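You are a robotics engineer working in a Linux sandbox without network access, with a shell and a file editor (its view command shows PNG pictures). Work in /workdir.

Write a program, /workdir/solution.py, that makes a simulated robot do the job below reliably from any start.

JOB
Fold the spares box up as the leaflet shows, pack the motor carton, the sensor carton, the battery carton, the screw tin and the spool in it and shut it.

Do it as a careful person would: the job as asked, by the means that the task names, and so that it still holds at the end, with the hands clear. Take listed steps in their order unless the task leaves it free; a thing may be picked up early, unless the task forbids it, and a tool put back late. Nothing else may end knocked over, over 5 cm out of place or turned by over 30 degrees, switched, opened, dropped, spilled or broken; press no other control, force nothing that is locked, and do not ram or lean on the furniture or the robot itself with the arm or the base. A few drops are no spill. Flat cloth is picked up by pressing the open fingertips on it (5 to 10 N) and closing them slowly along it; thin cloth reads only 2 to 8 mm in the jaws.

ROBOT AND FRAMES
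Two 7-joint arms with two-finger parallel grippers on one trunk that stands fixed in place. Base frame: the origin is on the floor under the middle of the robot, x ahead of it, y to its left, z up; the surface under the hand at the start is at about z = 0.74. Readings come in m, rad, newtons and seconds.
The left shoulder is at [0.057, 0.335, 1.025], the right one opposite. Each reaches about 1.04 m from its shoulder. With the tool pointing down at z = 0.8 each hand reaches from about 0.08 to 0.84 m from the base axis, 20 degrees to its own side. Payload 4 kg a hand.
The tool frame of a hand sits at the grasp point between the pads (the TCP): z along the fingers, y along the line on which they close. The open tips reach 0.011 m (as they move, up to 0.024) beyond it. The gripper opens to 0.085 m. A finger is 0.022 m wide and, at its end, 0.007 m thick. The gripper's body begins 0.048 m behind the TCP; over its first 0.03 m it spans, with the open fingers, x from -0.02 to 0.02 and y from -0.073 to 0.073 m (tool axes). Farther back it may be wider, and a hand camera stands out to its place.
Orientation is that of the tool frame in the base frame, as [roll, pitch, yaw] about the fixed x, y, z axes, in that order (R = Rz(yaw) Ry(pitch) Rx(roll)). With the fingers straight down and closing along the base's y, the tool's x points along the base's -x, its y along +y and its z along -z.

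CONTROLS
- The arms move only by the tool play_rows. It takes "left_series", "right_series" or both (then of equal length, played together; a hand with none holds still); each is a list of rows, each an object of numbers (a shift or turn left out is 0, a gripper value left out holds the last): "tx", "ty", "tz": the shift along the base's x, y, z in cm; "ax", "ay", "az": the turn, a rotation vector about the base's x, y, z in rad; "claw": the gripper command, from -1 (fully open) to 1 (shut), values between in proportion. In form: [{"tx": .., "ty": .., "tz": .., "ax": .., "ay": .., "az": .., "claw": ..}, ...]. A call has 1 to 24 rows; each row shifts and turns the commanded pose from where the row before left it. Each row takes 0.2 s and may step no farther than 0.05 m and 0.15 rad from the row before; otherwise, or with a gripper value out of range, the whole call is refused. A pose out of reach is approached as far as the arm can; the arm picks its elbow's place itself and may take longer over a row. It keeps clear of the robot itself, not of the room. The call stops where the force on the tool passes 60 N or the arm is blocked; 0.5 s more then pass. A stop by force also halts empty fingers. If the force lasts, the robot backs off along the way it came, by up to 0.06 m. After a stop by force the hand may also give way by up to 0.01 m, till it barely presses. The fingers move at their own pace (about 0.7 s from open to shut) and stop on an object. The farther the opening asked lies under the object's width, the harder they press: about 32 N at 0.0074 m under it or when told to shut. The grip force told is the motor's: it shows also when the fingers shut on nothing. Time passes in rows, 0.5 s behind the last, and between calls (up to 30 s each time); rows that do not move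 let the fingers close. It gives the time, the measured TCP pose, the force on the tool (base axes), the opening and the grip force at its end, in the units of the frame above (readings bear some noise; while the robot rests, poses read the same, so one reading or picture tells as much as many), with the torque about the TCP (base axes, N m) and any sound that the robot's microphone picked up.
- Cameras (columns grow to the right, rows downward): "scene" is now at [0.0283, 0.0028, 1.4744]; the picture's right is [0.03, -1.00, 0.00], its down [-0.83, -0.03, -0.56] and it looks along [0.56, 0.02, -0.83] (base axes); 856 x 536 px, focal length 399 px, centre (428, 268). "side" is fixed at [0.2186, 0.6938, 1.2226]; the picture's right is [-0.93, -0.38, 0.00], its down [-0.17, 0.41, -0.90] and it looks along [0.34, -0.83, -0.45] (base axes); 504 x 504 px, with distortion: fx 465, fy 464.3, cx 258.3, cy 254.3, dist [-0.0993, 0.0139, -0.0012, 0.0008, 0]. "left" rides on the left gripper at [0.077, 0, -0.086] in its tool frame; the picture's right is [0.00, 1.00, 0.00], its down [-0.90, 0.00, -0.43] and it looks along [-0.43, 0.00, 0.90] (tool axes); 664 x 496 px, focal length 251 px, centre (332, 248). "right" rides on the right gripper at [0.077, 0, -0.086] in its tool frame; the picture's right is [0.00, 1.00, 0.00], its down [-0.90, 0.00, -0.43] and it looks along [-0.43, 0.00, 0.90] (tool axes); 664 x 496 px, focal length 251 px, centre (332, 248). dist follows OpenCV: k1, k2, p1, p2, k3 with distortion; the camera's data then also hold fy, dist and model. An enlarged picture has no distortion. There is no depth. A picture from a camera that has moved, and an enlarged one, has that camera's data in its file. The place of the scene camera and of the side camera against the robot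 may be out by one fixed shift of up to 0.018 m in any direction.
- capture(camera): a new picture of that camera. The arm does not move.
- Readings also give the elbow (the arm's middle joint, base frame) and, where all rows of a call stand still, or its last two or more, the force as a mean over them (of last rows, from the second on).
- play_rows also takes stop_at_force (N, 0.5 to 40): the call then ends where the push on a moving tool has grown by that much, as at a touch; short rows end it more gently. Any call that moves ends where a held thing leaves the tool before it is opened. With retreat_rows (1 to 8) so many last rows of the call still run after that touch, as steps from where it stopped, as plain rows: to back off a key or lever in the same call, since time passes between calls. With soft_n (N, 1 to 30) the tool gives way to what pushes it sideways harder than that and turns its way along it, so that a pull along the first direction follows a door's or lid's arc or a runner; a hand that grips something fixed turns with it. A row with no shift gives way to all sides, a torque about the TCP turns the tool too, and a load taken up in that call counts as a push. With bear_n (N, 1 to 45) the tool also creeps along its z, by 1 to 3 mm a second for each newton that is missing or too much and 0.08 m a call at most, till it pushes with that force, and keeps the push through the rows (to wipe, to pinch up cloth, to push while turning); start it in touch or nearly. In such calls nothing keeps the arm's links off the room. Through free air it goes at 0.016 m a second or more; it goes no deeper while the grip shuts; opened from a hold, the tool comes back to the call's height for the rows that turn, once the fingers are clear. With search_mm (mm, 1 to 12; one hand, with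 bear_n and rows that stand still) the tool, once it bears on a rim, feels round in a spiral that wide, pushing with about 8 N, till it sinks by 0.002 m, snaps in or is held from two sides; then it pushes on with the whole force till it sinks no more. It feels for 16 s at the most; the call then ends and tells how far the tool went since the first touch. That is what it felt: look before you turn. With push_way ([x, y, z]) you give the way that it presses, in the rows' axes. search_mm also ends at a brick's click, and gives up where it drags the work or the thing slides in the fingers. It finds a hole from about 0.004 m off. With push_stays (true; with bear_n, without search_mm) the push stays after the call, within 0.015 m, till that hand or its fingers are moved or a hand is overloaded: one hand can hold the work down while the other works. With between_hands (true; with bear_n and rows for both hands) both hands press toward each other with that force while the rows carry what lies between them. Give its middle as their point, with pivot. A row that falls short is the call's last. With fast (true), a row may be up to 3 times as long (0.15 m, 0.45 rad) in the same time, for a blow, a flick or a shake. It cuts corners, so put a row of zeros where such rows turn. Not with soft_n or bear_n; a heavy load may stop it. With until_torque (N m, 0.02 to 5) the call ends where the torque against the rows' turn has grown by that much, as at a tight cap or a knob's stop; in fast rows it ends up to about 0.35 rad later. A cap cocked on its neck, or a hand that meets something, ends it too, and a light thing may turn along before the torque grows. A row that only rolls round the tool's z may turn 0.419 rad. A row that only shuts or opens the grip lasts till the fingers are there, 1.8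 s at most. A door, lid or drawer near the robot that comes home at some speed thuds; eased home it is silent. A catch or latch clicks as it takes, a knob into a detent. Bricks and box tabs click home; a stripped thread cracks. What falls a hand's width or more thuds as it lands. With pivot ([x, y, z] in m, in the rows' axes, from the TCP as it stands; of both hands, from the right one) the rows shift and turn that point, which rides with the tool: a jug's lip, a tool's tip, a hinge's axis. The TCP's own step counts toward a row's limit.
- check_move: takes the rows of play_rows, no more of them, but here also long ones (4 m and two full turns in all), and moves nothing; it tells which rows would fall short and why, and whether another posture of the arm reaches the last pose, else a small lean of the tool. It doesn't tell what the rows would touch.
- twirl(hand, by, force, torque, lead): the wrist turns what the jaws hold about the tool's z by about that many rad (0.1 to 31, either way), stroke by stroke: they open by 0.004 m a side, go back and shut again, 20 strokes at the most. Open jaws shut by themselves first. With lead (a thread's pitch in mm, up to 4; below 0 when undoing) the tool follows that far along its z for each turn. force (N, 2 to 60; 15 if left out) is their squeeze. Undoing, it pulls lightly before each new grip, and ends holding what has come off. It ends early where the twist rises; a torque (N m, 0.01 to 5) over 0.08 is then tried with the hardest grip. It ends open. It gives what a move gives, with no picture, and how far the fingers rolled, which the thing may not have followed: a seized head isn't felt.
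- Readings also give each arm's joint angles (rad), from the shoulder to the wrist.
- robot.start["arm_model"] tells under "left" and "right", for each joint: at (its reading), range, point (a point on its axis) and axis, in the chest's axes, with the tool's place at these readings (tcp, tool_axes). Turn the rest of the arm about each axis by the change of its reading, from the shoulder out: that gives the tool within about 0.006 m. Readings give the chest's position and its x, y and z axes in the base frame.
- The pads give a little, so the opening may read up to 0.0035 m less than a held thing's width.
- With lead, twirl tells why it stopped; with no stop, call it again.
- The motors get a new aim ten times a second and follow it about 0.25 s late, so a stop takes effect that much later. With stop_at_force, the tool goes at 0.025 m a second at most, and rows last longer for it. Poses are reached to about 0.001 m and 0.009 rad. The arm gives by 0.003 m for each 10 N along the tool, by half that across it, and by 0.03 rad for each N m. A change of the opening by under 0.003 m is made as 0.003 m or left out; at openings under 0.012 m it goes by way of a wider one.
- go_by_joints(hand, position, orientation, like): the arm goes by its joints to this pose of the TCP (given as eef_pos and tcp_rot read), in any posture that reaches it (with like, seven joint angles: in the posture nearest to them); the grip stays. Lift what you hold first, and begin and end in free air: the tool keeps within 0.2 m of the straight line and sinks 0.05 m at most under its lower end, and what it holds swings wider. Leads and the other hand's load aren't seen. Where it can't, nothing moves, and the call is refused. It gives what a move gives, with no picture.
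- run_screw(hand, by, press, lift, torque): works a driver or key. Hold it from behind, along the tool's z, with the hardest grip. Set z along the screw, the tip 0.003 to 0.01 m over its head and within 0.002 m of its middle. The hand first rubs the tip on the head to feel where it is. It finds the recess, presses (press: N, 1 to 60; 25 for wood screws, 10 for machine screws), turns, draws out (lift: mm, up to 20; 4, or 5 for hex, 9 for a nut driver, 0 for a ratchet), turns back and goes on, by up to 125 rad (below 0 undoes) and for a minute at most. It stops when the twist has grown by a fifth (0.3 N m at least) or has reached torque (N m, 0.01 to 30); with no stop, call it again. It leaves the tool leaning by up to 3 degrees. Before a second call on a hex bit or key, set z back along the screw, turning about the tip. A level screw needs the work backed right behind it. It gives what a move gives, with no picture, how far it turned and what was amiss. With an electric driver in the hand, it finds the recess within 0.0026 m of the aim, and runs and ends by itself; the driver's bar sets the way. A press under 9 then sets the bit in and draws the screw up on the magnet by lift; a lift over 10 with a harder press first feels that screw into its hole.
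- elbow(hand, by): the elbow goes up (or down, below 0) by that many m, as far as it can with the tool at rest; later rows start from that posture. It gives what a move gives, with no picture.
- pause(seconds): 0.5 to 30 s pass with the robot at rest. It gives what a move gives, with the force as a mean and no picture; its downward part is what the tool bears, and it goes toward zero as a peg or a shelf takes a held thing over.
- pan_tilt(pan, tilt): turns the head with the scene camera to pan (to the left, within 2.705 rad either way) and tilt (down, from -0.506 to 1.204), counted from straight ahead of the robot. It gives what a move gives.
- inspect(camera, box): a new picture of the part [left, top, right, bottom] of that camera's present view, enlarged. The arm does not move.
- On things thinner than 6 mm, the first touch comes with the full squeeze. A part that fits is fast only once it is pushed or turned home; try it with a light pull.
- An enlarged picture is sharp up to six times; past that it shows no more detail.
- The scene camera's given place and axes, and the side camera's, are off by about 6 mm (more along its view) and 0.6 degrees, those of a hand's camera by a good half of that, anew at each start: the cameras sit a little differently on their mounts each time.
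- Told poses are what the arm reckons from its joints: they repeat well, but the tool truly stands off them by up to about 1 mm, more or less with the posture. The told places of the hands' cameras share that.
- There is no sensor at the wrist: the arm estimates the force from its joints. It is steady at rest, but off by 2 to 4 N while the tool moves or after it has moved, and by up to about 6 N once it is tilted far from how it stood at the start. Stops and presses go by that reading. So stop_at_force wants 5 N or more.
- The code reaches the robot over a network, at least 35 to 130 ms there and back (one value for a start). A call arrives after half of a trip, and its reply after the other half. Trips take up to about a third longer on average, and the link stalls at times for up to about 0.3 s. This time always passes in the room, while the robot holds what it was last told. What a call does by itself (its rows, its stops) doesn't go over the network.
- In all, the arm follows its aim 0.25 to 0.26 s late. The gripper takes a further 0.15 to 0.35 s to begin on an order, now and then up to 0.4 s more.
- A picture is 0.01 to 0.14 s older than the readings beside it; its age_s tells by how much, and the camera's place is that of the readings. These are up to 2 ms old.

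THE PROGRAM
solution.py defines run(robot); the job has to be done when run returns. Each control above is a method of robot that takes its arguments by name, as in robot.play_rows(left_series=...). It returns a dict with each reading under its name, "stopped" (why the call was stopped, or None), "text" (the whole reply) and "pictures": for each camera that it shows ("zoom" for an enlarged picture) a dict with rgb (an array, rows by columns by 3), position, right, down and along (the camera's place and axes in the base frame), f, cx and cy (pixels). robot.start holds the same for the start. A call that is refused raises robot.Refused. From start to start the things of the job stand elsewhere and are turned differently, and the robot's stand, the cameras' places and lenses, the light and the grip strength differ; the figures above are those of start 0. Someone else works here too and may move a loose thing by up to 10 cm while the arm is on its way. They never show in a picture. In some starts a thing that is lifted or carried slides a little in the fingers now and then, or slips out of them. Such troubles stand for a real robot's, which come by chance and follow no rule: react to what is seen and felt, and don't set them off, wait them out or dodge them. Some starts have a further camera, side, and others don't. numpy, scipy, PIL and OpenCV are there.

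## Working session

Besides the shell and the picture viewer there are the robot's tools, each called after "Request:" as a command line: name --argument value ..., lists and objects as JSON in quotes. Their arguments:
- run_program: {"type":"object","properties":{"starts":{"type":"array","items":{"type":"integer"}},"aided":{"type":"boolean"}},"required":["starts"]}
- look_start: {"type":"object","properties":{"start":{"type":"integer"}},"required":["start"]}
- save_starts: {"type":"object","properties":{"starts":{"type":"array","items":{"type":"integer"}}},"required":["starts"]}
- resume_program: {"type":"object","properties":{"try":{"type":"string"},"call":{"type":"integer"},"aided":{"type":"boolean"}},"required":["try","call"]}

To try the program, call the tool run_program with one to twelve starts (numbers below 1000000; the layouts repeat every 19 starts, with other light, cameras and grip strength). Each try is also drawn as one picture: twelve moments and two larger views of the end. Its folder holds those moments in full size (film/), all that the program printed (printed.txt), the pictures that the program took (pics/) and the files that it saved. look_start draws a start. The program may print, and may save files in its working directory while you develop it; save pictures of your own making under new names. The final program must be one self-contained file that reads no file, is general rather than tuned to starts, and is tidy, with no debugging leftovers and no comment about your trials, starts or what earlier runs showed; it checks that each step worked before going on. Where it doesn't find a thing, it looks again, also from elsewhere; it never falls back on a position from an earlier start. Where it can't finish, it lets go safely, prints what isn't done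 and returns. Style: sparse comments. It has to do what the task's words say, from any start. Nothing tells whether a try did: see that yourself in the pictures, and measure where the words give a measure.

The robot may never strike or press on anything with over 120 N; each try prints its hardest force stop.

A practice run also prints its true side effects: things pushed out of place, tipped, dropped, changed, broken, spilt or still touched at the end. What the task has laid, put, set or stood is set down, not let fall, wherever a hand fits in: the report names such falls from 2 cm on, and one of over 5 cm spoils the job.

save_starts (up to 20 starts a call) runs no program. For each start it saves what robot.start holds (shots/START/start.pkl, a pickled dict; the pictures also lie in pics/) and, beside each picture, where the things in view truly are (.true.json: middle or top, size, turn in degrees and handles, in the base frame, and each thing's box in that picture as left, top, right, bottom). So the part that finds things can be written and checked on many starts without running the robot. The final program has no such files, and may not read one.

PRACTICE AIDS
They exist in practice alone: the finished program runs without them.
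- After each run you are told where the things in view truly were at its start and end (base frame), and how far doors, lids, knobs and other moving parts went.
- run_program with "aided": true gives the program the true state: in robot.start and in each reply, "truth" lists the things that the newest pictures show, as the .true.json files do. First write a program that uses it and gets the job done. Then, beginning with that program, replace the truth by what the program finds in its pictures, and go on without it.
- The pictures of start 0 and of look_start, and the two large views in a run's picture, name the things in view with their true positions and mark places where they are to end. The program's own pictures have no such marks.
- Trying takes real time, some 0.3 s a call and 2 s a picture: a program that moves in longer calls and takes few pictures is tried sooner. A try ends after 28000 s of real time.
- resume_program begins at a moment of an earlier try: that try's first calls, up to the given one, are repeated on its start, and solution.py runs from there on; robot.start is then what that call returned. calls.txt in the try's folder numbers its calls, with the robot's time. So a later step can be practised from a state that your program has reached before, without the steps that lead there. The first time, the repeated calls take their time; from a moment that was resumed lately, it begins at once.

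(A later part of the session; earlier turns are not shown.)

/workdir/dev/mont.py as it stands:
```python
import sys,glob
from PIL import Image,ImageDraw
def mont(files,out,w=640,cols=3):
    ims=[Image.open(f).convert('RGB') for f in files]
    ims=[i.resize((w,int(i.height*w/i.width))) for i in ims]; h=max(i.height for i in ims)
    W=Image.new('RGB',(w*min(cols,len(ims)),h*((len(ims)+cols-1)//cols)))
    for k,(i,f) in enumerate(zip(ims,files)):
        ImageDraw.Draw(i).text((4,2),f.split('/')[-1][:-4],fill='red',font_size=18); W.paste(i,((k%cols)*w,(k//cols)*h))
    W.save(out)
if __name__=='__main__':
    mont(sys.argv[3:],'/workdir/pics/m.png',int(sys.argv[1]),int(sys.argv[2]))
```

```bash
cd /workdir && cat src/f_job.py src/g_run.py
```

```text
# ---------------------------------------------------------------- the job

def on_face(angle, along, off=CARD):
    """Outward distance from the crease, and height, of a point on the outer face of a panel raised by that angle."""
    return along * cos(angle) + off * sin(angle), CARD + along * sin(angle) - off * cos(angle)


def between(start, goal, share):
    return {**start, **{k: start[k] + share * (goal[k] - start[k]) for k in POSE}}


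def within(flat, x0, x1, y0, y1):
    return (flat[..., 0] > x0) & (flat[..., 0] < x1) & (flat[..., 1] > y0) & (flat[..., 1] < y1)


class Job(Cell):

    # ---- making room

    def in_the_way(self, goal, points):
        """Which points lie where the blank slides to its goal, or where the fingers work there."""
        flat = in_box(goal, points)
        needed = within(flat, -185, 0, -62, -8) | within(flat, -172, 0, 185, 245) | within(flat, -45, 45, -265, 360)
        for share in np.linspace(0, 1, 7):
            needed |= blank_distance(between(self.state, goal, share), points) < (8 if share else 2)
        return needed

    def working_pose(self):
        yaw = self.state['yaw'] - wrap(self.state['yaw'], 180)
        taken, options = GRID[self.table.taken][::3], []
        for shift in range(-160, 161, 10):
            goal = {**self.state, 'x': max(self.table.edge + 170, 425), 'y': (60 + shift) * self.F.side, 'yaw': yaw}
            flat = in_box(goal, taken)
            crowded = within(flat, -165, 165, -200, 330) | within(flat, -65, 65, -310, 400)
            seams = (goal['y'] - self.table.seams) * self.F.side
            on_seam = ((abs(seams + 180) < 22) | (abs(seams - 310) < 20)).any()
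            moves = sum(self.in_the_way(goal, s.points()).any() for s in self.spares)
            stretch = max(0, np.hypot(goal['x'] - 60, 335 + abs(35 + shift)) - 620)
            options.append((abs(shift) + 5 * crowded.sum() + 60 * on_seam + 25 * moves + 3 * stretch, goal))
        return min(options, key=lambda o: o[0])[1]

    def set_aside(self):
        """Lays the held spare on a free spot, lengthwise, so that it is easy to take again."""
        spare, hand, _, _, width, handy = self.arms.grasp
        blocked = self.table.taken | ~self.table.top | self.in_the_way(self.goal, GRID)
        others = [s.points() for s in self.spares if s is not spare]
        blocked |= silhouette(self.overview, box_shapes(self.state) + others)
        room = np.minimum(free_distance(blocked), 60 if handy else 80)
        room -= 10 * (abs(GRID[0, :, 1, None] - self.table.seams) < 35).any(1)
        span = norm((GRID - hand.shoulder)[..., :2])
        score = room - norm(GRID - spare.place) / 40 - 100 * (abs(span - 500) > 180)
        self.put(GRID[np.unravel_index(score.argmax(), score.shape)], 0 if width == spare.lie.width else 90)
        self.park(hand)

    def drag(self, goal):
        tipped = self.state['tipped'] = self.state['back'] > 10
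        spots = {self.F: (0, 145 if tipped else -15, 4), self.L: (0, 240 if tipped else 200, 4)}
        for hand, spot in spots.items():
            self.feel(hand, hand.pose(self.world(spot), lean(Y * hand.side, 22 if tipped else 10), 0, 0))
        self.arms.move({hand: [hand.aim] * 5 for hand in spots}, bear_n=12, push_way=[0, 0, -1])
        starts = {hand: hand.aim for hand in spots}
        origin, ways = self.world(0 * Z), {hand: [] for hand in spots}
        count = int(max(norm(box_frame(goal)[1] - origin) / 6, abs(goal['yaw'] - self.state['yaw']))) + 2
        for share in np.linspace(0, 1, count):
            state = between(self.state, goal, share)
            twist = turn(Z * (state['yaw'] - self.state['yaw']))
            for hand, start in starts.items():
                tips = box_frame(state)[1] + twist @ (start.place + reach(0) * start.axes[:, 2] - origin)
                ways[hand].append(Pose(tips - reach(0) * start.axes[:, 2], start.axes, 0))
        for hand, way in ways.items():
            way.append(way[-1]._replace(place=way[-1].place + 6 * unit(way[-1].place - way[0].place)))
        self.arms.move(ways, bear_n=12, push_way=[0, 0, -1])
        self.arms.move({hand: [hand.shifted(30 * Z)] for hand in spots})
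        self.state = between(self.state, goal, .6)
        self.track()

    def make_room(self):
        """Slides the box square in front of the robot, and sets aside the spares that lie too near."""
        self.track()
        self.find(self.spares)
        self.goal = self.goal or self.working_pose()
        limits = (10, 25, 20) if self.state['back'] > 10 else (5, 10, 2)
        for attempt in range(8):
            slack = 1 + attempt / 6 if attempt else 2
            placed = all(abs(self.state[k] - self.goal[k]) < limit * slack for k, limit in zip(POSE, limits))
            if placed and attempt:
                self.park()
            for spare in self.spares if placed or not attempt else ():
                if self.in_the_way(self.state if placed else self.goal, spare.points()).any():
                    self.pick(spare)
                    self.set_aside()
            if placed:
                return
            self.drag(between(self.state, self.goal, 1.4 if attempt else 1.1))
        raise Failed('the box does not slide into place')

    # ---- folding

    def hold(self, hand, spot, force, preload=0 * X, angle=30):
        """Presses the box to the table, and braces against the other hand's push."""
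        z = lean(Y if hand is self.L else -Y, angle)
        if abs(spot[0]) > 65:
            self.travel(hand, self.pose(hand, (.8 * spot[0], spot[1], 30), z, 0, 0))
        self.feel(hand, self.pose(hand, (*spot[:2], 5), z, 0, 0))
        hand.bear(force, box_frame(self.state)[0] @ preload)
        self.track(at_work=True)

    def nose(self, hand, root, out, swing):
        """Poses of the open hand that put its outer pad's end at a distance out from the root and at a height."""
        return lambda s, h, angle=3: self.pose(hand, root + out * s + Z * h, lean(out, angle), swing, OPEN, out)

    def lift_edge(self, hand, nose, length, push):
        """The pad's friction lifts the edge of a panel that lies flat on the table."""
        table = self.feel(hand, nose(length + 8, 0))
        way = [nose(length - 1 - push * k, table - 1) for k in (0, .5, 1)]
        way += [nose((length - push + 1) * cos(a) - 2, table + 1 + (length - 7) * sin(a))
                for a in (5, 12, 20, 28, 36, 44, 52)]
        hand.go(way)
        self.arms.wait(2)
        hand.go([nose(length + 12, length - 10)])

    def crease(self, name, along, length, fold, least):
        """Bends a panel well past the angle at which it is to rest, for the card springs back."""
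        panel = PANELS[name]
        out, on_floor = panel.outward, panel.parent == 'floor'
        hand, holder = (self.F, self.L) if on_floor else (self.L, self.F)
        nose = self.nose(hand, (panel.hinge + along) * [1, 1, 0], out, 0 if name == 'flap' else 270)
        self.make_room()
        ears = [n for n, p in PANELS.items() if p.parent == name]
        self.unsure = {name: (0, 110), **dict.fromkeys(ears, (-16, 0))}
        self.state['tipped'] = not on_floor
        self.hold(holder, (0, 45) if on_floor else (-along[0], 145), 36, 6 * out, 30 if on_floor else 22)
        if self.state[name] < 14:
            self.lift_edge(hand, nose, length, 14 if on_floor else 11)
            self.track({name: (0, 36)}, at_work=True)
            if self.state[name] < 10:
                raise Failed(f'the {name} did not lift')
        else:
            self.travel(hand, nose(length + 12, length))
        start, radius = max(self.state[name], 18), .7 * length
        way = [nose(length * cos(a), max(4, length * sin(a) + CARD + radius - length))
               for a in np.linspace(min(start, 80), 85, 7)]
        arc = [nose(*on_face(a, radius)) for a in np.linspace(95, fold, 8)]
        hand.go([nose(length + 12, max(4, length * sin(start) - 12))] + way + arc, 12)
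        self.arms.wait(10)
        hand.go(arc[::-2] + [nose(length - 5, radius), nose(length, 100)], 15)
        self.state.update(dict.fromkeys(ears, -6))
        holder.rise(20)
        self.park()
        self.track(self.unsure)
        if self.state[name] < least:
            raise Failed(f'the {name} rests at {self.state[name]:.0f} degrees')

    def fold_ear(self, name):
        """The half-open fingers push the ear round and then slide over it and its wall."""
        hand, holder = (self.F, self.L) if name.startswith('front') else (self.L, self.F)
        out, along, near = X * SIGNS[name[-1]], PANELS[name].outward, name[-1] == '+'
        self.make_room()
        self.unsure = {PANELS[name].parent: (76, 92), name: (-20, 110)}
        self.hold(holder, 79 * out - 16 * along, 20, angle=12)

        def fork(a, b, width=32):
            z = unit(lean(-out, 5) - along * np.interp(b, (65, 102), (.45, 0)))
            return self.pose(hand, out * a + along * b + 12 * Z, z, 270, width, -out)

        self.lower(hand, fork(122 + 8 * near, 108, 14), 15)
        hand.go([fork(*p) for p in ((106, 108, 14), (95, 108, 24), (77, 102), (69, 88), (68, 65), (68, 45))], 10)
        self.arms.wait(8)
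        hand.go([fork(68, 70), fork(70, 100)], 10)
        hand.rise(80)
        holder.rise(20)
        self.park()
        self.track(self.unsure)
        if self.state[name] < 70:
            raise Failed(f'the {name} rests at {self.state[name]:.0f} degrees')

    def raise_front(self):
        hand = self.F
        nose = self.nose(hand, -END * Y, -Y, 0)
        self.make_room()
        self.unsure = {'front': (0, 70), 'top': (0, 95)}
        self.hold(self.L, (0, 30), 36, -6 * Y)
        if self.state['front'] + self.state['top'] < 12:
            self.lift_edge(hand, self.nose(hand, -(END + WALL + 3) * Y, -Y, 0), TOP + INNER - 3, 13)
            self.track({'top': (0, 56)}, at_work=True)
        way = [nose(113, 40, 45)] + [nose(s, h, 45) for s, h in ((113, 7), (73, 7), (61, 8), (51, 9), (43, 11))]
        way += [nose(*on_face(a, 40), b) for a, b in ((25, 42), (40, 36), (55, 30), (70, 25), (85, 22), (95, 20))]
        hand.go(way[:2])
        hand.go(way[2:], 7)
        self.arms.wait(6)
        hand.go([nose(18, 40, 20), nose(38, 35, 20), nose(58, 40, 20), nose(75, 130, 25)], 15)
        self.track(self.unsure, at_work=True)
        if self.state['front'] < 35:
            raise Failed('the front wall did not rise')

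    def press_tabs(self, fork):
        """Hand F holds the inner wall against the front wall, and hand L presses their top till the tabs click."""
        F, L = self.F, self.L
        tight = fork(73.2, 16, 0, 0)
        F.go([tight] * 2)
        self.arms.wait(2)
        F.go([fork(56.5, 16, 22, 0)] * 3)
        L.rise(70)
        aside = np.interp(self.state['x'], (480, 540), (-1, -.35))
        L.go(L.route(self.pose(L, (-58, -72, 75), lean((aside, 2, 0), 33), 270, 0), 90), 48)
        L.touch(28)
        L.bear(34, 4 * box_frame(self.state)[0][:, 1])
        self.arms.wait(4)
        for light, hard in ((6, 34), (4, 38), (3, 40), (2, 40), (1, 41), (1, 41)):
            F.go([tight] * 3)
            L.bear(light)
            L.bear(hard)
            F.go([fork(66, 16, 15, 0)] * 3)
            self.arms.wait(3)
            if self.arms.clicks >= 2:
                break
        L.rise(50)

    def lock_front(self):
        """The fingers roll the inner wall over the front wall and down its inside."""
        hand, standing = self.F, self.state['front'] > 82

        def fork(s, h, width, angle):
            return self.pose(hand, (35, -s, h), lean(-Y, angle), 0, width, Y)

        if not standing and self.L.tips()[2] > WALL:
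            self.raise_front()
        self.unsure = {'front': (0, 95)}
        if standing:
            self.lower(hand, fork(60, 16, 26, 0), 50)
        else:
            self.arms.clicks = 0
            self.travel(hand, fork(152, 68, 60, 25))
            over = [(115, 74, 60, 25), (90, 81, 60, 25), (66, 80, 60, 25), (48, 69, 60, 25), (40, 51, 58, 25)]
            down = [(41, 41, 45, 22), (48, 29, 34, 17), (56, 22, 24, 10), (62, 19, 16, 4), (68, 17, 9, 0)]
            if self.state['inner'] > 50:
                over[3:], down[:2] = [(52, 70, 60, 35)], [(52, 62, 42, 35), (52, 46, 36, 28), (53, 32, 30, 17)]
            hand.go([fork(*k) for k in over], 7)
            for k in down:
                hand.go([fork(*k)] * 2, 7)
            self.state.update(top=32, inner=70)
        try:
            self.press_tabs(fork)
        finally:
            # Opened wide, for an inner wall that is still loose clings to the finger.
            hand.go([fork(np.interp(w, (26, OPEN), (60, 18)), 16, w, 0) for w in (26, 26, 40, 55, 70, OPEN, OPEN)])
            hand.go([fork(18, 80, OPEN, 0)])
        if self.arms.clicks < 2 and not standing:
            raise Failed('the tabs did not click')
        self.state.update({n: 89.3 for n in CREASES if n.startswith(('side', 'front'))}, top=89, inner=90)
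        self.park(swing=0)
        self.track(self.unsure)
        if self.state['front'] < 82:
            raise Failed('the front wall did not lock')

    def fold_back(self):
        """The back wall is held flat and the tray is tipped up against it, so that the lid stays on the table."""
        hand = self.F
        nose = self.nose(hand, END * Y, -Y, 0)
        self.make_room()
        self.unsure, self.state['tipped'] = {'back': (0, 60)}, True
        self.hold(self.L, (0, 108), 36, -6 * Y, 40)
        if self.state['back'] < 14:
            self.lower(hand, nose(166, 10, 10), 50)
            hand.go([nose(*on_face(a, 146, -8), 10) for a in (0, 0, *range(0, 61, 4))], 10)
            self.arms.wait(2)
            hand.go([nose(172, 150, 10)], 15)
            self.track({'back': (0, 40)}, at_work=True)
            if self.state['back'] < 12:
                raise Failed('the tray did not lift')
        start = self.state['back']
        self.travel(hand, nose(*on_face(start, 185, 18), 45))
        arc = [nose(*on_face(a, 137), 45) for a in np.linspace(start + 8, 93, 10)]
        hand.go([nose(*on_face(start, 140, 18), 45)] + arc, 15)
        self.arms.wait(10)
        hand.go([nose(*on_face(a, r), 45) for a, r in ((80, 137), (65, 137), (50, 137), (40, 140), (40, 200))], 20)
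        self.state['back'] = 48
        self.L.rise(20)
        self.park(swing=0)
        self.track(self.unsure)
        if self.state['back'] < 35:
            raise Failed(f"the back wall rests at {self.state['back']:.0f} degrees")

    def set_down(self):
        """The tray is taken by its front wall and set on its floor, which lifts the lid."""
        hand, start = self.L, self.state['back']

        def pinch(angle, width, away=0):
            s, h = on_face(angle, 150, -26 - away)
            return self.pose(hand, (45, END - s, h), lean(Y, angle), 0, 0)._replace(width=width)

        self.unsure = {'back': (25, 60)}
        self.travel(hand, pinch(start, 45, 45))
        hand.go([pinch(start, 45)], 15)
        hand.set_width(5)
        if not hand.holds():
            raise Failed('the front wall is not in the fingers')
        hand.go([pinch(a, 5) for a in np.linspace(start, 3, 8)], 8)
        hand.touch(10, 5)
        hand.set_width(30)
        hand.rise(70)
        self.state['tipped'] = False
        self.park(hand, swing=30)
        self.track(self.unsure)
        if self.state['tipped']:
            raise Failed('the box does not stand on its floor')

    # ---- packing and shutting

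    def packed(self, spare):
        return within(in_box(self.state, spare.points()), -SIDE - 2, SIDE + 2, -END, END + 2).all()

    def pack(self, spare):
        self.track(self.unsure)
        if self.state['tipped']:
            self.set_down()
        self.find([spare])
        if self.packed(spare) and not self.plan_grasp(spare):
            return
        self.pick(spare)
        if not self.arms.grasp.handy:
            self.set_aside()
            self.pick(spare)
        hand, width = self.arms.grasp.hand, self.arms.grasp.hand.aim.width
        swing = wrap(hand.swing_toward(box_frame(self.state)[0][:, 0]))
        if within(in_box(self.state, spare.place), -600, -100, 70, 600):
            beside_lid = self.world([-150, 35, 80])
            self.travel(hand, hand.pose(beside_lid, lean((hand.shoulder - beside_lid) * [1, 1, 0], 15), swing, width))
        self.carry(self.world(spare.slot), swing)
        self.track(at_work=True)
        self.put(self.world(spare.slot), swing)
        self.park(hand)
        if not self.packed(spare):
            raise Failed(f'the {spare.name} is not in the box')

    def check_contents(self):
        self.track(self.unsure)
        self.find(self.spares)
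        for spare in self.spares:
            if not self.packed(spare):
                self.pack(spare)

    def shut(self):
        F, L = self.F, self.L
        self.track(self.unsure)
        self.unsure = {'back': (30, 92), 'lid': (0, 95), 'flap': (50, 92)}

        def stop(y, h, angle):
            z = lean(-Y, angle)
            return self.pose(F, np.array([0, y, h]) - 11 * np.cross(X, z), z, 270, OPEN)

        def fork(s, h, angle, width):
            z = lean(Y, angle)
            return self.pose(L, np.array([0, s, h]) + 3.5 * np.cross(X, z), z, 0, width, -Y)

        def pushing(angle, along, off=4.5):
            s, h = on_face(angle, along, off)
            return fork(END + s, h, 55, 0)

        def on_lid(angle, along, width=OPEN):
            s, h = on_face(90 + angle, along, 4.5)
            return fork(END + s, WALL + h, min(55, np.degrees(np.arccos((2 - s) / 88.5))), width)

        self.lower(F, stop(-90, 38, 35))
        self.track(at_work=True)
        F.go([stop(-78.5, 38, 35)], 7)
        if self.state['lid'] < 20:
            self.travel(L, pushing(35, 215, 20))
            L.go([pushing(35, 170, 15)])
            L.go([pushing(*k) for k in ((50, 168), (62, 163), (75, 155), (85, 145), (95, 135))], 15)
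            L.go([on_lid(15, 80, w) for w in np.linspace(0, OPEN, 12)], 15)
            L.go([on_lid(*k) for k in ((28, 75), (40, 72), (50, 72))], 6)
        else:
            self.travel(L, on_lid(50, 72)._replace(place=on_lid(50, 72).place + 110 * box_frame(self.state)[0][:, 1]))
            L.go([on_lid(50, 72)], 8)
        self.state.update(back=85, lid=50)
        L.go([on_lid(60, 74), on_lid(72, 76)], 6)
        F.go([stop(-100, 40, 30), stop(-110, 84, 25)], 15)
        F.go([stop(y, h, 22) for y, h in ((-90, 84), (-78, 77), (-67, 72), (-56, 70))], 4)
        self.arms.move({L: [on_lid(76, 77), on_lid(80, 79)], F: [stop(-57, 67, 22), stop(-60, 66, 22)]}, 2.5)
        F.go([stop(-75, 68, 22), stop(-100, 68, 25)], 10)
        jammed = L.go([on_lid(85, 81), on_lid(90, 82), on_lid(92, 82)], 3, stop_at_force=14)['stopped']
        self.arms.wait(1 if jammed else 10)
        L.go([L.shifted(box_frame(self.state)[0] @ [0, 3, 10])], 4)
        L.rise(70)
        self.state.update(back=88, lid=92, flap=88)
        self.park(swing=0)
        self.arms.wait(5)
        self.track(self.unsure)
        if self.state['back'] + self.state['lid'] < 174:
            raise Failed('the lid did not stay shut')

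    def steps(self):
        yield 'find the blank and the spares', self.survey
        yield 'make room', self.make_room
        for s, where in zip('-+', ('far', 'near')):
            yield f'fold the {where} side wall', partial(self.crease, 'side' + s, -35 * Y, WALL, 154, 76)
        for name in ('front ear', 'back ear'):
            for s, where in zip('-+', ('far', 'near')):
                yield f'fold the {where} {name}', partial(self.fold_ear, name + s)
        yield 'raise the front wall', self.raise_front
        yield 'lock the front wall', self.lock_front
        yield 'fold the back wall', self.fold_back
        yield 'fold the flap', partial(self.crease, 'flap', 25 * X, FLAP, 105, 48)
        for s, where in zip('+-', ('near', 'far')):
            yield f'fold the {where} wing', partial(self.crease, 'wing' + s, 222 * Y, WING, 172, 92)
        for spare in self.spares:
            yield f'pack the {spare.name}', partial(self.pack, spare)
        yield 'check the contents', self.check_contents
        yield 'shut the lid', self.shut
def attempt(job, name, step):
    for number in range(5):
        try:
            if number:
                job.recover()
            step()
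            return True
        except (Failed, job.robot.Refused) as trouble:
            print(f'{name}: {trouble}')
    return False


def run(robot):
    job = Job(robot)
    steps = list(job.steps())
    while steps and attempt(job, *steps[0]):
        steps.pop(0)
    if steps:
        job.let_go()
        print('not done:', ', '.join(name for name, _ in steps))
```

```bash
cd /workdir && ls runs/075_start326/film runs/075_start326/pics | tr '\n' ' '; cat dev/dbg.py; cat build.py
```

```text
runs/075_start326/film: 00_0s.png 01_18s.png 02_47s.png 03_81s.png 04_107s.png 05_142s.png 06_188s.png 07_239s.png 08_308s.png 09_427s.png 10_522s.png 11_543s.png  runs/075_start326/pics: 000_left.json 000_left.png 000_right.json 000_right.png 000_scene.json 000_scene.png 000_side.json 000_side.png 005_scene.json 005_scene.png 006_zoom.json 006_zoom.png 009_left.json 009_left.png 013_left.json 013_left.png 017_left.json 017_left.png 020_left.json 020_left.png 027_right.json 027_right.png 031_right.json 031_right.png 034_right.json 034_right.png 038_right.json 038_right.png 042_zoom.json 042_zoom.png 043_zoom.json 043_zoom.png 045_zoom.json 045_zoom.png 048_scene.json 048_scene.png 049_zoom.json 049_zoom.png 050_zoom.json 050_zoom.png 061_zoom.json 061_zoom.png 070_zoom.json 070_zoom.png 073_zoom.json 073_zoom.png 074_zoom.json 074_zoom.png 079_zoom.json 079_zoom.png 088_zoom.json 088_zoom.png 097_zoom.json 097_zoom.png 098_zoom.json 098_zoom.png 099_zoom.json 099_zoom.png 104_zoom.json 104_zoom.png 111_zoom.json 111_zoom.png 118_zoom.json 118_zoom.png 119_zoom.json 119_zoom.png 120_zoom.json 120_zoom.png 126_zoom.json 126_zoom.png 137_zoom.json 137_zoom.png 138_zoom.json 138_zoom.png 139_zoom.json 139_zoom.png 145_zoom.json 145_zoom.png 155_zoom.json 155_zoom.png 156_zoom.json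 156_zoom.png 157_zoom.json 157_zoom.png 164_zoom.json 164_zoom.png 176_zoom.json 176_zoom.png 177_zoom.json 177_zoom.png 178_zoom.json 178_zoom.png 183_zoom.json 183_zoom.png 194_zoom.json 194_zoom.png 195_zoom.json 195_zoom.png 196_zoom.json 196_zoom.png 202_zoom.json 202_zoom.png 208_zoom.json 208_zoom.png 214_zoom.json 214_zoom.png 273_zoom.json 273_zoom.png 276_scene.json 276_scene.png 277_zoom.json 277_zoom.png 279_zoom.json 279_zoom.png 282_scene.json 282_scene.png 283_zoom.json 283_zoom.png 285_zoom.json 285_zoom.png 288_scene.json 288_scene.png 289_zoom.json 289_zoom.png 291_zoom.json 291_zoom.png 294_scene.json 294_scene.png 295_zoom.json 295_zoom.png import pickle, time, base64, zlib, traceback
np.set_printoptions(suppress=True, precision=1, linewidth=200)
NAMES={'front wall':'front','wall top':'top','inner wall':'inner','back wall':'back','lid':'lid','lid flap':'flap'}
for a,s in(('right','+'),('left','-')): NAMES.update({a+' side':'side'+s,a+' front ear':'front ear'+s,a+' back ear':'back ear'+s,a+' lid wing':'wing'+s})
def short(n): return ''.join(w[:2 if ' ' not in n else 1] for w in n.rstrip('+-').split())+(n[-1] if n[-1] in '+-' else '')
RANGE=np.array([[-3.05433, 3.05433], [-2.19911, 2.19911], [-3.05433, 3.05433], [0.03491, 2.53073], [-3.05433, 3.05433], [-2.04204, 2.04204], [-3.05433, 3.05433]])
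class Spy:
    def __init__(s,robot,n=0): s.r=robot; s.start=robot.start; s.Refused=robot.Refused; s.n=n; s.truth={}; s.fresh=set(); s.take(robot.start); s.verbose=False; s.J=None; s.joints=[]; s.tight=[]
    def take(s,r):
        if r.get('truth'): s.fresh={t['name'] for t in r['truth']}; s.truth.update({t['name']:t for t in r['truth']})
    def __getattr__(s,k):
        f=getattr(s.r,k)
        def g(**kw):
            ser=[q for q in kw if q.endswith('_series')]
            if s.verbose and SPLIT and ser and len(kw)==len(ser) and len(kw[ser[0]])>SPLIT and max(abs(r.get(c,0)) for r in kw[ser[0]] for c in('tx','ty','tz'))<2.01 and max(abs(r.get('tz',0))+abs(r.get('ty',0)) for r in kw[ser[0]])>0 and s.J.arms.slow:
                text=''
                for i in range(0,len(kw[ser[0]]),SPLIT):
                    r=g(**{q:kw[q][i:i+SPLIT] for q in ser}); text+=r['text']+'\n'
                    if r['stopped'] or 'short by' in r['text']: break
                return {**r,'text':text,'stopped':r['stopped'] and re.sub(r'row (\d+)',lambda m:'row %d'%(int(m[1])+i),r['stopped'])}
            r=f(**kw); s.n+=1; s.take(r)
            for h in('left','right'):
                if h+'_joint angles' in r:
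                    q=np.array(r[h+'_joint angles']); s.joints.append((s.n,h,q)); m=np.minimum(q-RANGE[:,0],RANGE[:,1]-q)
                    if m.min()<.06 and h+'_series' in kw: s.tight.append('%d%s%d'%(s.n,h[0],m.argmin()+1))
            extra=[l for l in r['text'].split('\n') if l.startswith(('heard','stopped')) and 'stop_at_force' not in kw or 'short by' in l or 'leant' in l or 'left the' in l]
            if extra: print('  !!',s.n,[e[:170] for e in extra])
            if s.verbose and k in('play_rows','pause'):
                J=s.J; J.arms.reply=r; A=box_frame(J.state)[0]; T=s.true()
                print('   .',s.n,*['%s %s w%.0f %s'%(H,in_box(J.state,h.tips()).round().astype(int),h.measured().width,(h.reading('force')@A).round().astype(int)) for H,h in(('F',J.F),('L',J.L))],' '.join('%s=%.0f'%(short(n),T[n]) for n in s.verbose if n in T),'box %.0f %.0f'%tuple(in_box(J.state,np.array([T['x'],T['y'],0]))[:2]) if 'x' in T else '')
                if SNAP and k=='play_rows':
                    cam=SNAP if SNAP in s.start['pictures'] else 'scene'; v=J.overview if cam=='scene' else View(cam,s.start['pictures'][cam]) if cam in s.start['pictures'] else None
                    px=v.project(J.world([0,0,30])[None])[0]; q=v.f*190/norm(J.world([0,0,30])-v.place)
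                    z=s.r.inspect(camera=cam,box=[int(px[0]-q),int(px[1]-q*.63),int(px[0]+q),int(px[1]+q*.63)]); s.n+=1; s.take(z); cv2.imwrite('v%04d.png'%(s.n-1),z['pictures']['zoom']['rgb'][...,::-1])
            return r
        return g
    def true(s,fresh=False):
        T={}
        if 'spares box' not in s.truth: return T
        b=s.truth['spares box']; mir=cos(b['yaw'])>0
        T=dict(x=b['centre'][0]*1000,y=b['centre'][1]*1000,yaw=b['yaw'])
        for n,t in s.truth.items():
            if n[11:] in NAMES and 'now' in t and (n in s.fresh or not fresh):
                k=NAMES[n[11:]]
                if mir and k[-1] in '+-': k=k[:-1]+'+-'[k[-1]=='+']
                T[k]=t['now']
        return T
def pack_view(v): return dict(camera=v.camera,links=v.links,rgb=v.rgb.astype(np.uint8),position=(v.told_place+TABLE)/1000,right=v.told_axes[:,0],down=v.told_axes[:,1],along=v.told_axes[:,2],f=v.f,cx=v.centre[0]+.5,cy=v.centre[1]+.5)
_move=Arms.move
def move(self,ways,step=40,**o): self.slow=step<30; return _move(self,ways,step,**o)
Arms.move=move
class Dev(Job):
    def zoom(self,*a,**k): self.last_view=super().zoom(*a,**k); return self.last_view
    def refine(self,before,unsure,held):
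        sc,s=super().refine(before,unsure,held); T=self.robot.true(); Fr=self.robot.true(True)
        if sc<.68 or any(abs(s[n]-T.get(n,s[n]))>6 for n in unsure if n not in("top","flap")) or T and max(abs(s['x']-T['x']),abs(s['y']-T['y']))>2.5 or norm([s['x']-before['x'],s['y']-before['y']])>30:
            print(' T',self.robot.n,'%.0f %.0f %.1f'%(s['x'],s['y'],s['yaw']),'e %.1f %.1f %.1f'%(s['x']-T['x'],s['y']-T['y'],wrap(s['yaw']-T['yaw'])) if T else '','a%.2f'%sc,' '.join('%s=%.0f(%s%.0f)'%(short(n),s[n],'' if n in Fr else '~',T.get(n,-99)) for n in unsure))
        if SAVE: pickle.dump(dict(view=pack_view(self.last_view),before=before,after=s,unsure=unsure,truth=T,fresh=Fr),open('t%04d.pkl'%self.robot.n,'wb'))
        return sc,s
    def spot(self,spare,view,middle,span,least):
        got=[]; m=spare.match; spare.match=lambda *a:(got.append(m(*a)),got[-1])[1]
        try: r=super().spot(spare,view,middle,span,least)
        finally: del spare.match
        score,place,yaw,lie=got[0]; t=self.robot.truth.get(spare.name); err=(place-np.array(t['centre'])*1000)[:2] if t else np.zeros(2)
        if (score<least+.06*(span>4) or norm(err)>4) and (r or span<150 or norm(err)<5): print(' S',self.robot.n,spare.name[:6],view.camera,span,'%.2f'%score,place.round().astype(int),'lie',spare.lies.index(lie),'e',err,'%.0f'%(0 if lie.round or not t else wrap(yaw-t['yaw'],180)))
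        if SAVE and score<.45 and span<150: pickle.dump(dict(view=pack_view(view),state=self.state,name=spare.name,middle=middle,span=span,truth=t),open('s%04d.pkl'%self.robot.n,'wb'))
        return r
    def dump(self,i):
        d=dict(i=i,n=self.robot.n,state=self.state,table=self.table.__dict__,F=self.F.name,overview={**pack_view(self.overview),'rgb':None},spares=[(s.place,s.yaw,0,s.lies.index(s.lie),s.fallen) for s in self.spares],aims=[tuple(h.aim) for h in self.arms.hands],truth=self.robot.truth,extra={k:v for k,v in self.__dict__.items() if k in('goal','unsure')})
        pickle.dump(d,open('state%02d.pkl'%i,'wb'))
    def load(self,d):
        self.state={'tipped':0,**d['state']}; self.table=Table.__new__(Table); self.table.__dict__=d['table']; self.__dict__.update(d['extra'])
        self.F,self.L=self.arms.hands if d['F']=='left' else self.arms.hands[::-1]
        self.overview=View('scene',{**d['overview'],'rgb':np.zeros((536,856,3))}).mount(self.state); self.robot.n=d['n']; self.robot.truth={**d['truth'],**self.robot.truth}
        for s,k in zip(self.spares,d['spares']): s.place,s.yaw,_,n,s.fallen=(*k,0,False)[:5]; s.lie=s.lies[n]
        for h,a in zip(self.arms.hands,d['aims']): h.aim=h.aim._replace(width=a[2])
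def run(robot):
    robot=Spy(robot); J=robot.J=Dev(robot); first=0; marks=[]; failed=False; J.fails=[]
    if RESUME: d=pickle.loads(zlib.decompress(base64.b64decode(RESUME))); J.load(d); first=d['i']
    for i,(name,step) in enumerate(J.steps()):
        if i<first: continue
        if i>LAST: break
        if i: J.dump(i)
        marks.append('%d:%d'%(i,robot.n)); VERBOSE and print('#',i,name[-12:],robot.n)
        robot.verbose=VERBOSE.get(i,False)
        if not attempt(J,name,step): failed=True; break
    else: i+=1
    if J.table and not failed: J.dump(i)
    pickle.dump(robot.joints,open('joints.pkl','wb')); print('tight',*robot.tight); print(*marks); print('END',i,'call',robot.n,' '.join('%s=%.0f'%(short(n),v) for n,v in robot.true().items()))
def attempt(J,name,step):
    for k in range(TRIES):
        try:
            if k: J.recover()
            step(); return True
        except (Failed,J.robot.Refused) as e:
            print('FAILED',J.robot.n,name,':',str(e)[:200]); J.fails.append('%d %s: %s'%(J.robot.n,name,str(e)[:70]))
import sys,glob,pickle,base64,zlib
o=dict(resume='',last='99',verbose='{}',tries='1',save='1',final='0',extra='',split='0',snap=''); o.update(a.split('=',1) for a in sys.argv[1:])
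src=''.join(open(f).read().rstrip()+'\n\n\n' for f in sorted(glob.glob('/workdir/src/[a-f]_*.py')))
if o['final']=='1': src+=open('/workdir/src/g_run.py').read()
else:
    blob=''
    if o['resume']:
        run,i=o['resume'].split(':'); raw=open(f'/workdir/runs/{run}/state{int(i):02d}.pkl','rb').read(); blob=base64.b64encode(zlib.compress(raw)).decode(); print('resume',run,'call',pickle.loads(raw)['n'])
    src+=f"RESUME={blob!r}\nLAST={o['last']}\nVERBOSE={o['verbose']}\nTRIES={o['tries']}\nSAVE={o['save']}\nSPLIT={o['split']}\nSNAP={o['snap']!r}\n"+open('/workdir/dev/dbg.py').read()+(open(o['extra']).read() if o['extra'] else '')
open('/workdir/solution.py','w').write(src); compile(src,'solution.py','exec')
```

```bash
cd /workdir && python3 dev/mont.py 640 2 runs/075_start326/pics/208_zoom.png runs/075_start326/pics/214_zoom.png runs/075_start326/film/09_427s.png runs/075_start326/pics/273_zoom.png runs/075_start326/pics/277_zoom.png runs/075_start326/pics/295_zoom.png; sed -n 160,182p runs/075_start326/calls.txt
```

```text
160 348.8 s inspect
161 350.4 s inspect
162 350.6 s inspect
163 357.4 s play_rows
164 360.5 s play_rows
165 362.7 s play_rows
166 364.6 s play_rows
167 364.7 s inspect
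168 367.9 s play_rows
169 369.9 s play_rows
170 372.4 s play_rows
171 375.0 s pause
172 375.9 s play_rows
173 376.0 s inspect
174 378.6 s play_rows
175 384.0 s play_rows
176 390.6 s pause
177 394.5 s play_rows
178 394.5 s inspect
179 397.9 s play_rows
180 402.7 s play_rows
181 404.2 s play_rows
182 405.3 s play_rows
```

View /workdir/pics/m.png

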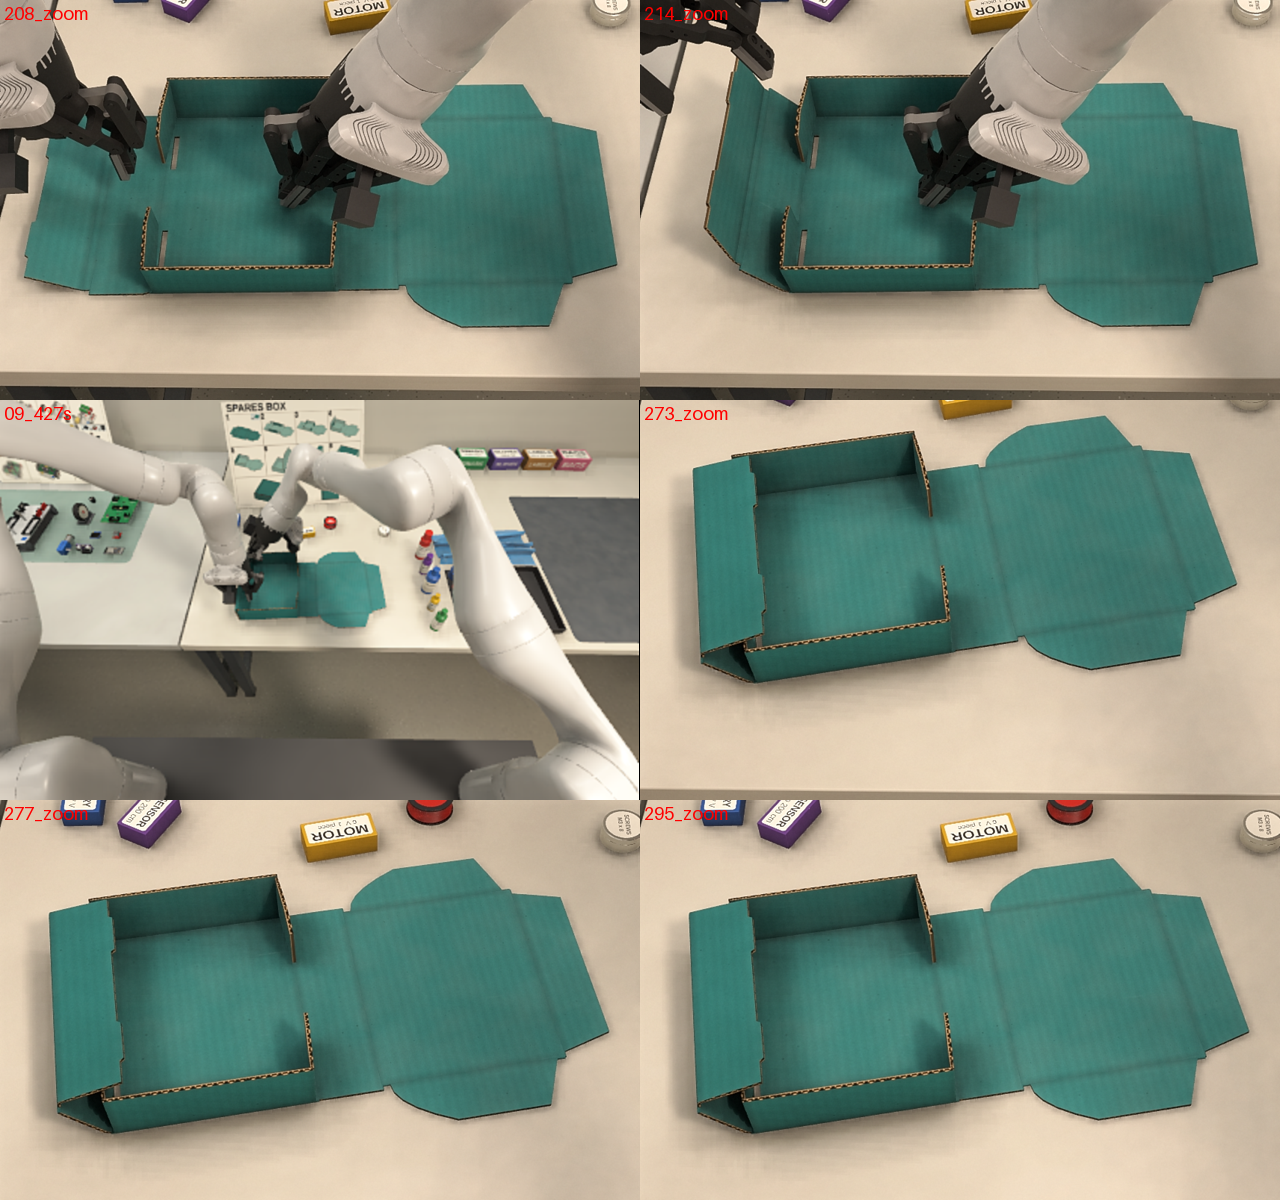

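```bash
cd /workdir && python3 build.py last=9 verbose="{9:['front','top','inner']}"
```

```text
(no output)
```

Request:
run_program --starts '[326]' --aided true

```text
start 326: the program ran to its end; ended at 455 s after 208 calls; force stops 1, the hardest at 78 N; side effects: none; picture: runs/076_start326/film.png
truly, at the start (base frame, m): spares box middle [0.55, 0.092, 0.741], turned -168.0 degrees; motor carton middle [0.756, 0.037, 0.75], turned 104.0 degrees; spares box inside top [0.55, 0.09, 0.743], turned -168.0 degrees; sensor carton middle [0.778, 0.203, 0.749], turned 153.0 degrees; battery carton middle [0.803, 0.263, 0.748], turned -177.0 degrees; screw tin middle [0.769, -0.21, 0.748], turned 179.0 degrees; spool middle [0.803, -0.042, 0.749], turned 91.0 degrees; spares box wall top middle [0.523, 0.217, 0.741], turned to -0.0 degrees (shut 90.0, open 0.0); spares box inner wall middle [0.517, 0.244, 0.741], turned to 0.0 degrees (shut 90.0, open 0.0); spares box front wall middle [0.528, 0.191, 0.741], turned to -0.0 degrees (shut 90.0, open 0.0); spares box right front ear middle [0.415, 0.168, 0.741], turned to -0.0 degrees (shut 90.0, open 0.0); spares box left front ear middle [0.641, 0.216, 0.741], turned to -0.0 degrees (shut 90.0, open 0.0); spares box right side middle [0.436, 0.068, 0.741], turned to 0.0 degrees (shut 90.0, open 0.0); spares box right lid wing middle [0.488, -0.125, 0.741], turned to 0.0 degrees (shut 90.0, open 0.0); spares box right back ear middle [0.458, -0.03, 0.741], turned to 0.0 degrees (shut 90.0, open 0.0); spares box left side middle [0.663, 0.116, 0.741], turned to 0.0 degrees (shut 90.0, open 0.0)
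truly, at the end (base frame, m): spares box middle [0.557, 0.127, 0.742], turned -171.0 degrees; motor carton middle [0.756, 0.037, 0.75], turned 104.0 degrees; spares box inside top [0.557, 0.125, 0.743], turned -171.0 degrees; sensor carton middle [0.778, 0.203, 0.749], turned 153.0 degrees; battery carton middle [0.803, 0.263, 0.748], turned -177.0 degrees; screw tin middle [0.769, -0.21, 0.748], turned 179.0 degrees; spool middle [0.803, -0.042, 0.749], turned 91.0 degrees; spares box left front ear middle [0.608, 0.209, 0.766], turned to 89.6 degrees (shut 90.0, open 0.0); spares box inner wall middle [0.546, 0.196, 0.766], turned to 88.5 degrees (shut 90.0, open 0.0); spares box front wall middle [0.545, 0.203, 0.766], turned to 89.4 degrees (shut 90.0, open 0.0); spares box wall top middle [0.546, 0.2, 0.789], turned to 90.6 degrees (shut 90.0, open 0.0); spares box left side middle [0.648, 0.141, 0.766], turned to 89.2 degrees (shut 90.0, open 0.0); spares box right front ear middle [0.484, 0.19, 0.766], turned to 89.6 degrees (shut 90.0, open 0.0); spares box right side middle [0.466, 0.113, 0.766], turned to 89.4 degrees (shut 90.0, open 0.0); spares box left back ear middle [0.632, 0.063, 0.766], turned to 86.7 degrees (shut 90.0, open 0.0); spares box right back ear middle [0.504, 0.044, 0.766], turned to 87.5 degrees (shut 90.0, open 0.0)
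truly, parts that move: spares box wall top turns from 90 (shut) to 0 (open) degrees: -0 at the start, -0 to 91.5 on the way, 90.6 at the end; spares box inner wall turns from 90 (shut) to 0 (open) degrees: 0 at the start, 0 to 123.2 on the way, 88.5 at the end; spares box front wall turns from 90 (shut) to 0 (open) degrees: -0 at the start, -0.1 to 91.1 on the way, 89.4 at the end; spares box right front ear turns from 90 (shut) to 0 (open) degrees: -0 at the start, -19.8 to 149.5 on the way, 89.6 at the end; spares box left front ear turns from 90 (shut) to 0 (open) degrees: -0 at the start, -12.6 to 146.7 on the way, 89.6 at the end; spares box right side turns from 90 (shut) to 0 (open) degrees: 0 at the start, 0 to 143.2 on the way, 89.4 at the end; spares box right lid wing turns from 90 (shut) to 0 (open) degrees: 0 at the start, 0 to 0.1 on the way, 0.1 at the end; spares box right back ear turns from 90 (shut) to 0 (open) degrees: 0 at the start, -19.8 to 148.2 on the way, 87.5 at the end
 34] w45 [ 0 -1  3] L [-1 29  4] w0 [ 2  6 34] fr=91 to=13 in=99 box -1 -1
   . 190 F [ 35 -62  27] w35 [0 1 6] L [-2 29  4] w0 [ 1  5 34] fr=90 to=14 in=115 box -1 -1
   . 191 F [ 35 -63  25] w31 [0 4 9] L [-2 29  4] w0 [ 1  5 34] fr=90 to=20 in=117 box -1 -1
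   . 192 F [ 35 -67  23] w24 [0 1 8] L [-2 29  3] w0 [ 1  5 34] fr=90 to=31 in=118 box -1 -1
   . 193 F [ 35 -71  21] w16 [0 0 8] L [-2 29  3] w0 [ 1  5 34] fr=90 to=41 in=123 box -1 -1
   . 194 F [ 35 -74  19] w10 [ 0 -2  6] L [-2 29  3] w0 [ 1  5 34] fr=91 to=56 in=123 box -1 -1
   . 195 F [ 35 -74  18] w9 [-1 -2  5] L [-2 29  3] w0 [ 1  5 34] fr=91 to=58 in=121 box -1 -1
   . 196 F [ 35 -68  17] w23 [-2 -2  2] L [-2 29  3] w0 [ 1  5 34] fr=90 to=45 in=112 box -1 -1
   . 197 F [ 35 -67  17] w23 [-1  0  1] L [ 4 30 52] w0 [ 0 -1  0] fr=89 to=45 in=113 box 0 -0
   . 198 F [ 35 -67  17] w23 [-1  0  1] L [-38 -40  89] w0 [ 1 -1  1] fr=89 to=45 in=113 box 0 -0
   . 199 F [ 35 -67  17] w23 [-1  0  0] L [-59 -74  75] w0 [ 0 -1  1] fr=89 to=45 in=113 box 0 -0
   . 200 F [ 35 -67  17] w23 [-1  0  0] L [-59 -73  55] w0 [0 0 0] fr=89 to=45 in=112 box -1 -0
   . 201 F [ 34 -68  17] w22 [-3 -2  0] L [-61 -73  51] w0 [ 7  5 29] fr=88 to=79 in=81 box -2 -1
   . 202 F [ 34 -68  17] w22 [-2 -2  0] L [-62 -73  49] w0 [ 7  6 33] fr=89 to=92 in=70 box -5 -1
   . 203 F [ 34 -73  17] w19 [-2  0  1] L [-63 -73  49] w0 [ 4  5 32] fr=89 to=87 in=77 box -3 -4
   . 204 F [ 35 -74  18] w10 [ 0 -2  3] L [-62 -68  48] w0 [-4  1  6] fr=90 to=71 in=109 box -4 -2
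   . 205 F [ 34 -75  17] w10 [-2 -3  3] L [-63 -70  48] w0 [ 8 13 33] fr=90 to=73 in=107 box -5 -3
  !! 206 ['heard: click, click', 'stopped in row 3 (right hand): the force on the tool passed its limit at 78 N (the readings are from after the stop); the commanded pose is now the measured one']
   . 206 F [ 35 -72  16] w13 [0 0 1] L [-56 -67  10] w0 [ 1 -2  1] fr=89 to=91 in=88 box -15 -5
   . 207 F [ 36 -60  16] w85 [-1  0  1] L [-56 -67  10] w0 [ 1 -2  0] fr=89 to=91 in=88 box -15 -5
   . 208 F [ 36 -61  80] w85 [-1  1  0] L [-56 -67  10] w0 [ 1 -2  0] fr=89 to=91 in=88 box -15 -5
FAILED 208 lock the front wall : stopped in row 3 (right hand): the force on the tool passed its limit at 78 N (the readings are from after the stop); the commanded pose is now the measured one
tight 1l7 1r7 19l7 33r7
0:0 1:38 2:57 3:76 4:94 5:110 6:126 7:144 8:164 9:186
END 9 call 208 x=557 y=127 ya=-171 to=91 in=88 fr=89 fe+=90 fe-=90 si+=89 wi+=0 be+=88 si-=89 ba=-0 li=-0 be-=87 fl=0 wi-=0
```

```bash
cd /workdir && cp dev/final_v3.py solution.py && cat runs/076_start326/printed.txt | cut -c1-200
```

```text
# 0 d the spares 0
# 1 make room 38
# 2 ar side wall 57
# 3 ar side wall 76
# 4 ar front ear 94
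# 5 ar front ear 110
 T 126 535 116 182.0 e -0.5 -0.3 0.0 a0.67 si+=84(~82) fe+=89(88)
# 6 far back ear 126
 T 127 536 116 182.0 e -0.5 -0.4 0.0 a0.68 
 T 144 537 115 182.1 e -0.4 -0.0 0.1 a0.66 si-=84(~84) be-=87(~87)
# 7 ear back ear 144
 T 160 536 115 182.3 e -0.5 -0.0 0.3 a0.62 si+=85(~84) be+=88(~88)
 T 164 536 115 182.3 e -0.6 -0.0 0.3 a0.66 si+=85(~84) be+=87(~88)
# 8 e front wall 164
 T 165 536 115 182.3 e -0.5 -0.0 0.3 a0.65 
 T 186 542 122 182.2 e 0.1 -0.1 0.2 a0.60 fr=53(~91) to=20(2)
# 9 e front wall 186
   . 187 F [  35 -179   55] w60 [-2  1  1] L [-1 30  4] w0 [ 2  6 35] fr=51 to=2 in=25 box 0 -1
   . 188 F [ 35 -65  41] w60 [-1  0  6] L [-1 29  4] w0 [ 2  6 34] fr=91 to=16 in=78 box -1 -1
   . 189 F [ 35 -60  34] w45 [ 0 -1  3] L [-1 29  4] w0 [ 2  6 34] fr=91 to=13 in=99 box -1 -1
   . 190 F [ 35 -62  27] w35 [0 1 6] L [-2 29  4] w0 [ 1  5 34] fr=90 to=14 in=115 box -1 -1
   . 191 F [ 35 -63  25] w31 [0 4 9] L [-2 29  4] w0 [ 1  5 34] fr=90 to=20 in=117 box -1 -1
   . 192 F [ 35 -67  23] w24 [0 1 8] L [-2 29  3] w0 [ 1  5 34] fr=90 to=31 in=118 box -1 -1
   . 193 F [ 35 -71  21] w16 [0 0 8] L [-2 29  3] w0 [ 1  5 34] fr=90 to=41 in=123 box -1 -1
   . 194 F [ 35 -74  19] w10 [ 0 -2  6] L [-2 29  3] w0 [ 1  5 34] fr=91 to=56 in=123 box -1 -1
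   . 195 F [ 35 -74  18] w9 [-1 -2  5] L [-2 29  3] w0 [ 1  5 34] fr=91 to=58 in=121 box -1 -1
   . 196 F [ 35 -68  17] w23 [-2 -2  2] L [-2 29  3] w0 [ 1  5 34] fr=90 to=45 in=112 box -1 -1
   . 197 F [ 35 -67  17] w23 [-1  0  1] L [ 4 30 52] w0 [ 0 -1  0] fr=89 to=45 in=113 box 0 -0
   . 198 F [ 35 -67  17] w23 [-1  0  1] L [-38 -40  89] w0 [ 1 -1  1] fr=89 to=45 in=113 box 0 -0
   . 199 F [ 35 -67  17] w23 [-1  0  0] L [-59 -74  75] w0 [ 0 -1  1] fr=89 to=45 in=113 box 0 -0
   . 200 F [ 35 -67  17] w23 [-1  0  0] L [-59 -73  55] w0 [0 0 0] fr=89 to=45 in=112 box -1 -0
   . 201 F [ 34 -68  17] w22 [-3 -2  0] L [-61 -73  51] w0 [ 7  5 29] fr=88 to=79 in=81 box -2 -1
   . 202 F [ 34 -68  17] w22 [-2 -2  0] L [-62 -73  49] w0 [ 7  6 33] fr=89 to=92 in=70 box -5 -1
   . 203 F [ 34 -73  17] w19 [-2  0  1] L [-63 -73  49] w0 [ 4  5 32] fr=89 to=87 in=77 box -3 -4
   . 204 F [ 35 -74  18] w10 [ 0 -2  3] L [-62 -68  48] w0 [-4  1  6] fr=90 to=71 in=109 box -4 -2
   . 205 F [ 34 -75  17] w10 [-2 -3  3] L [-63 -70  48] w0 [ 8 13 33] fr=90 to=73 in=107 box -5 -3
  !! 206 ['heard: click, click', 'stopped in row 3 (right hand): the force on the tool passed its limit at 78 N (the readings are from after the stop); the commanded pose is now the measured one']
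   . 206 F [ 35 -72  16] w13 [0 0 1] L [-56 -67  10] w0 [ 1 -2  1] fr=89 to=91 in=88 box -15 -5
   . 207 F [ 36 -60  16] w85 [-1  0  1] L [-56 -67  10] w0 [ 1 -2  0] fr=89 to=91 in=88 box -15 -5
   . 208 F [ 36 -61  80] w85 [-1  1  0] L [-56 -67  10] w0 [ 1 -2  0] fr=89 to=91 in=88 box -15 -5
FAILED 208 lock the front wall : stopped in row 3 (right hand): the force on the tool passed its limit at 78 N (the readings are from after the stop); the commanded pose is now the measured one
tight 1l7 1r7 19l7 33r7
0:0 1:38 2:57 3:76 4:94 5:110 6:126 7:144 8:164 9:186
END 9 call 208 x=557 y=127 ya=-171 to=91 in=88 fr=89 fe+=90 fe-=90 si+=89 wi+=0 be+=88 si-=89 ba=-0 li=-0 be-=87 fl=0 wi-=0
```

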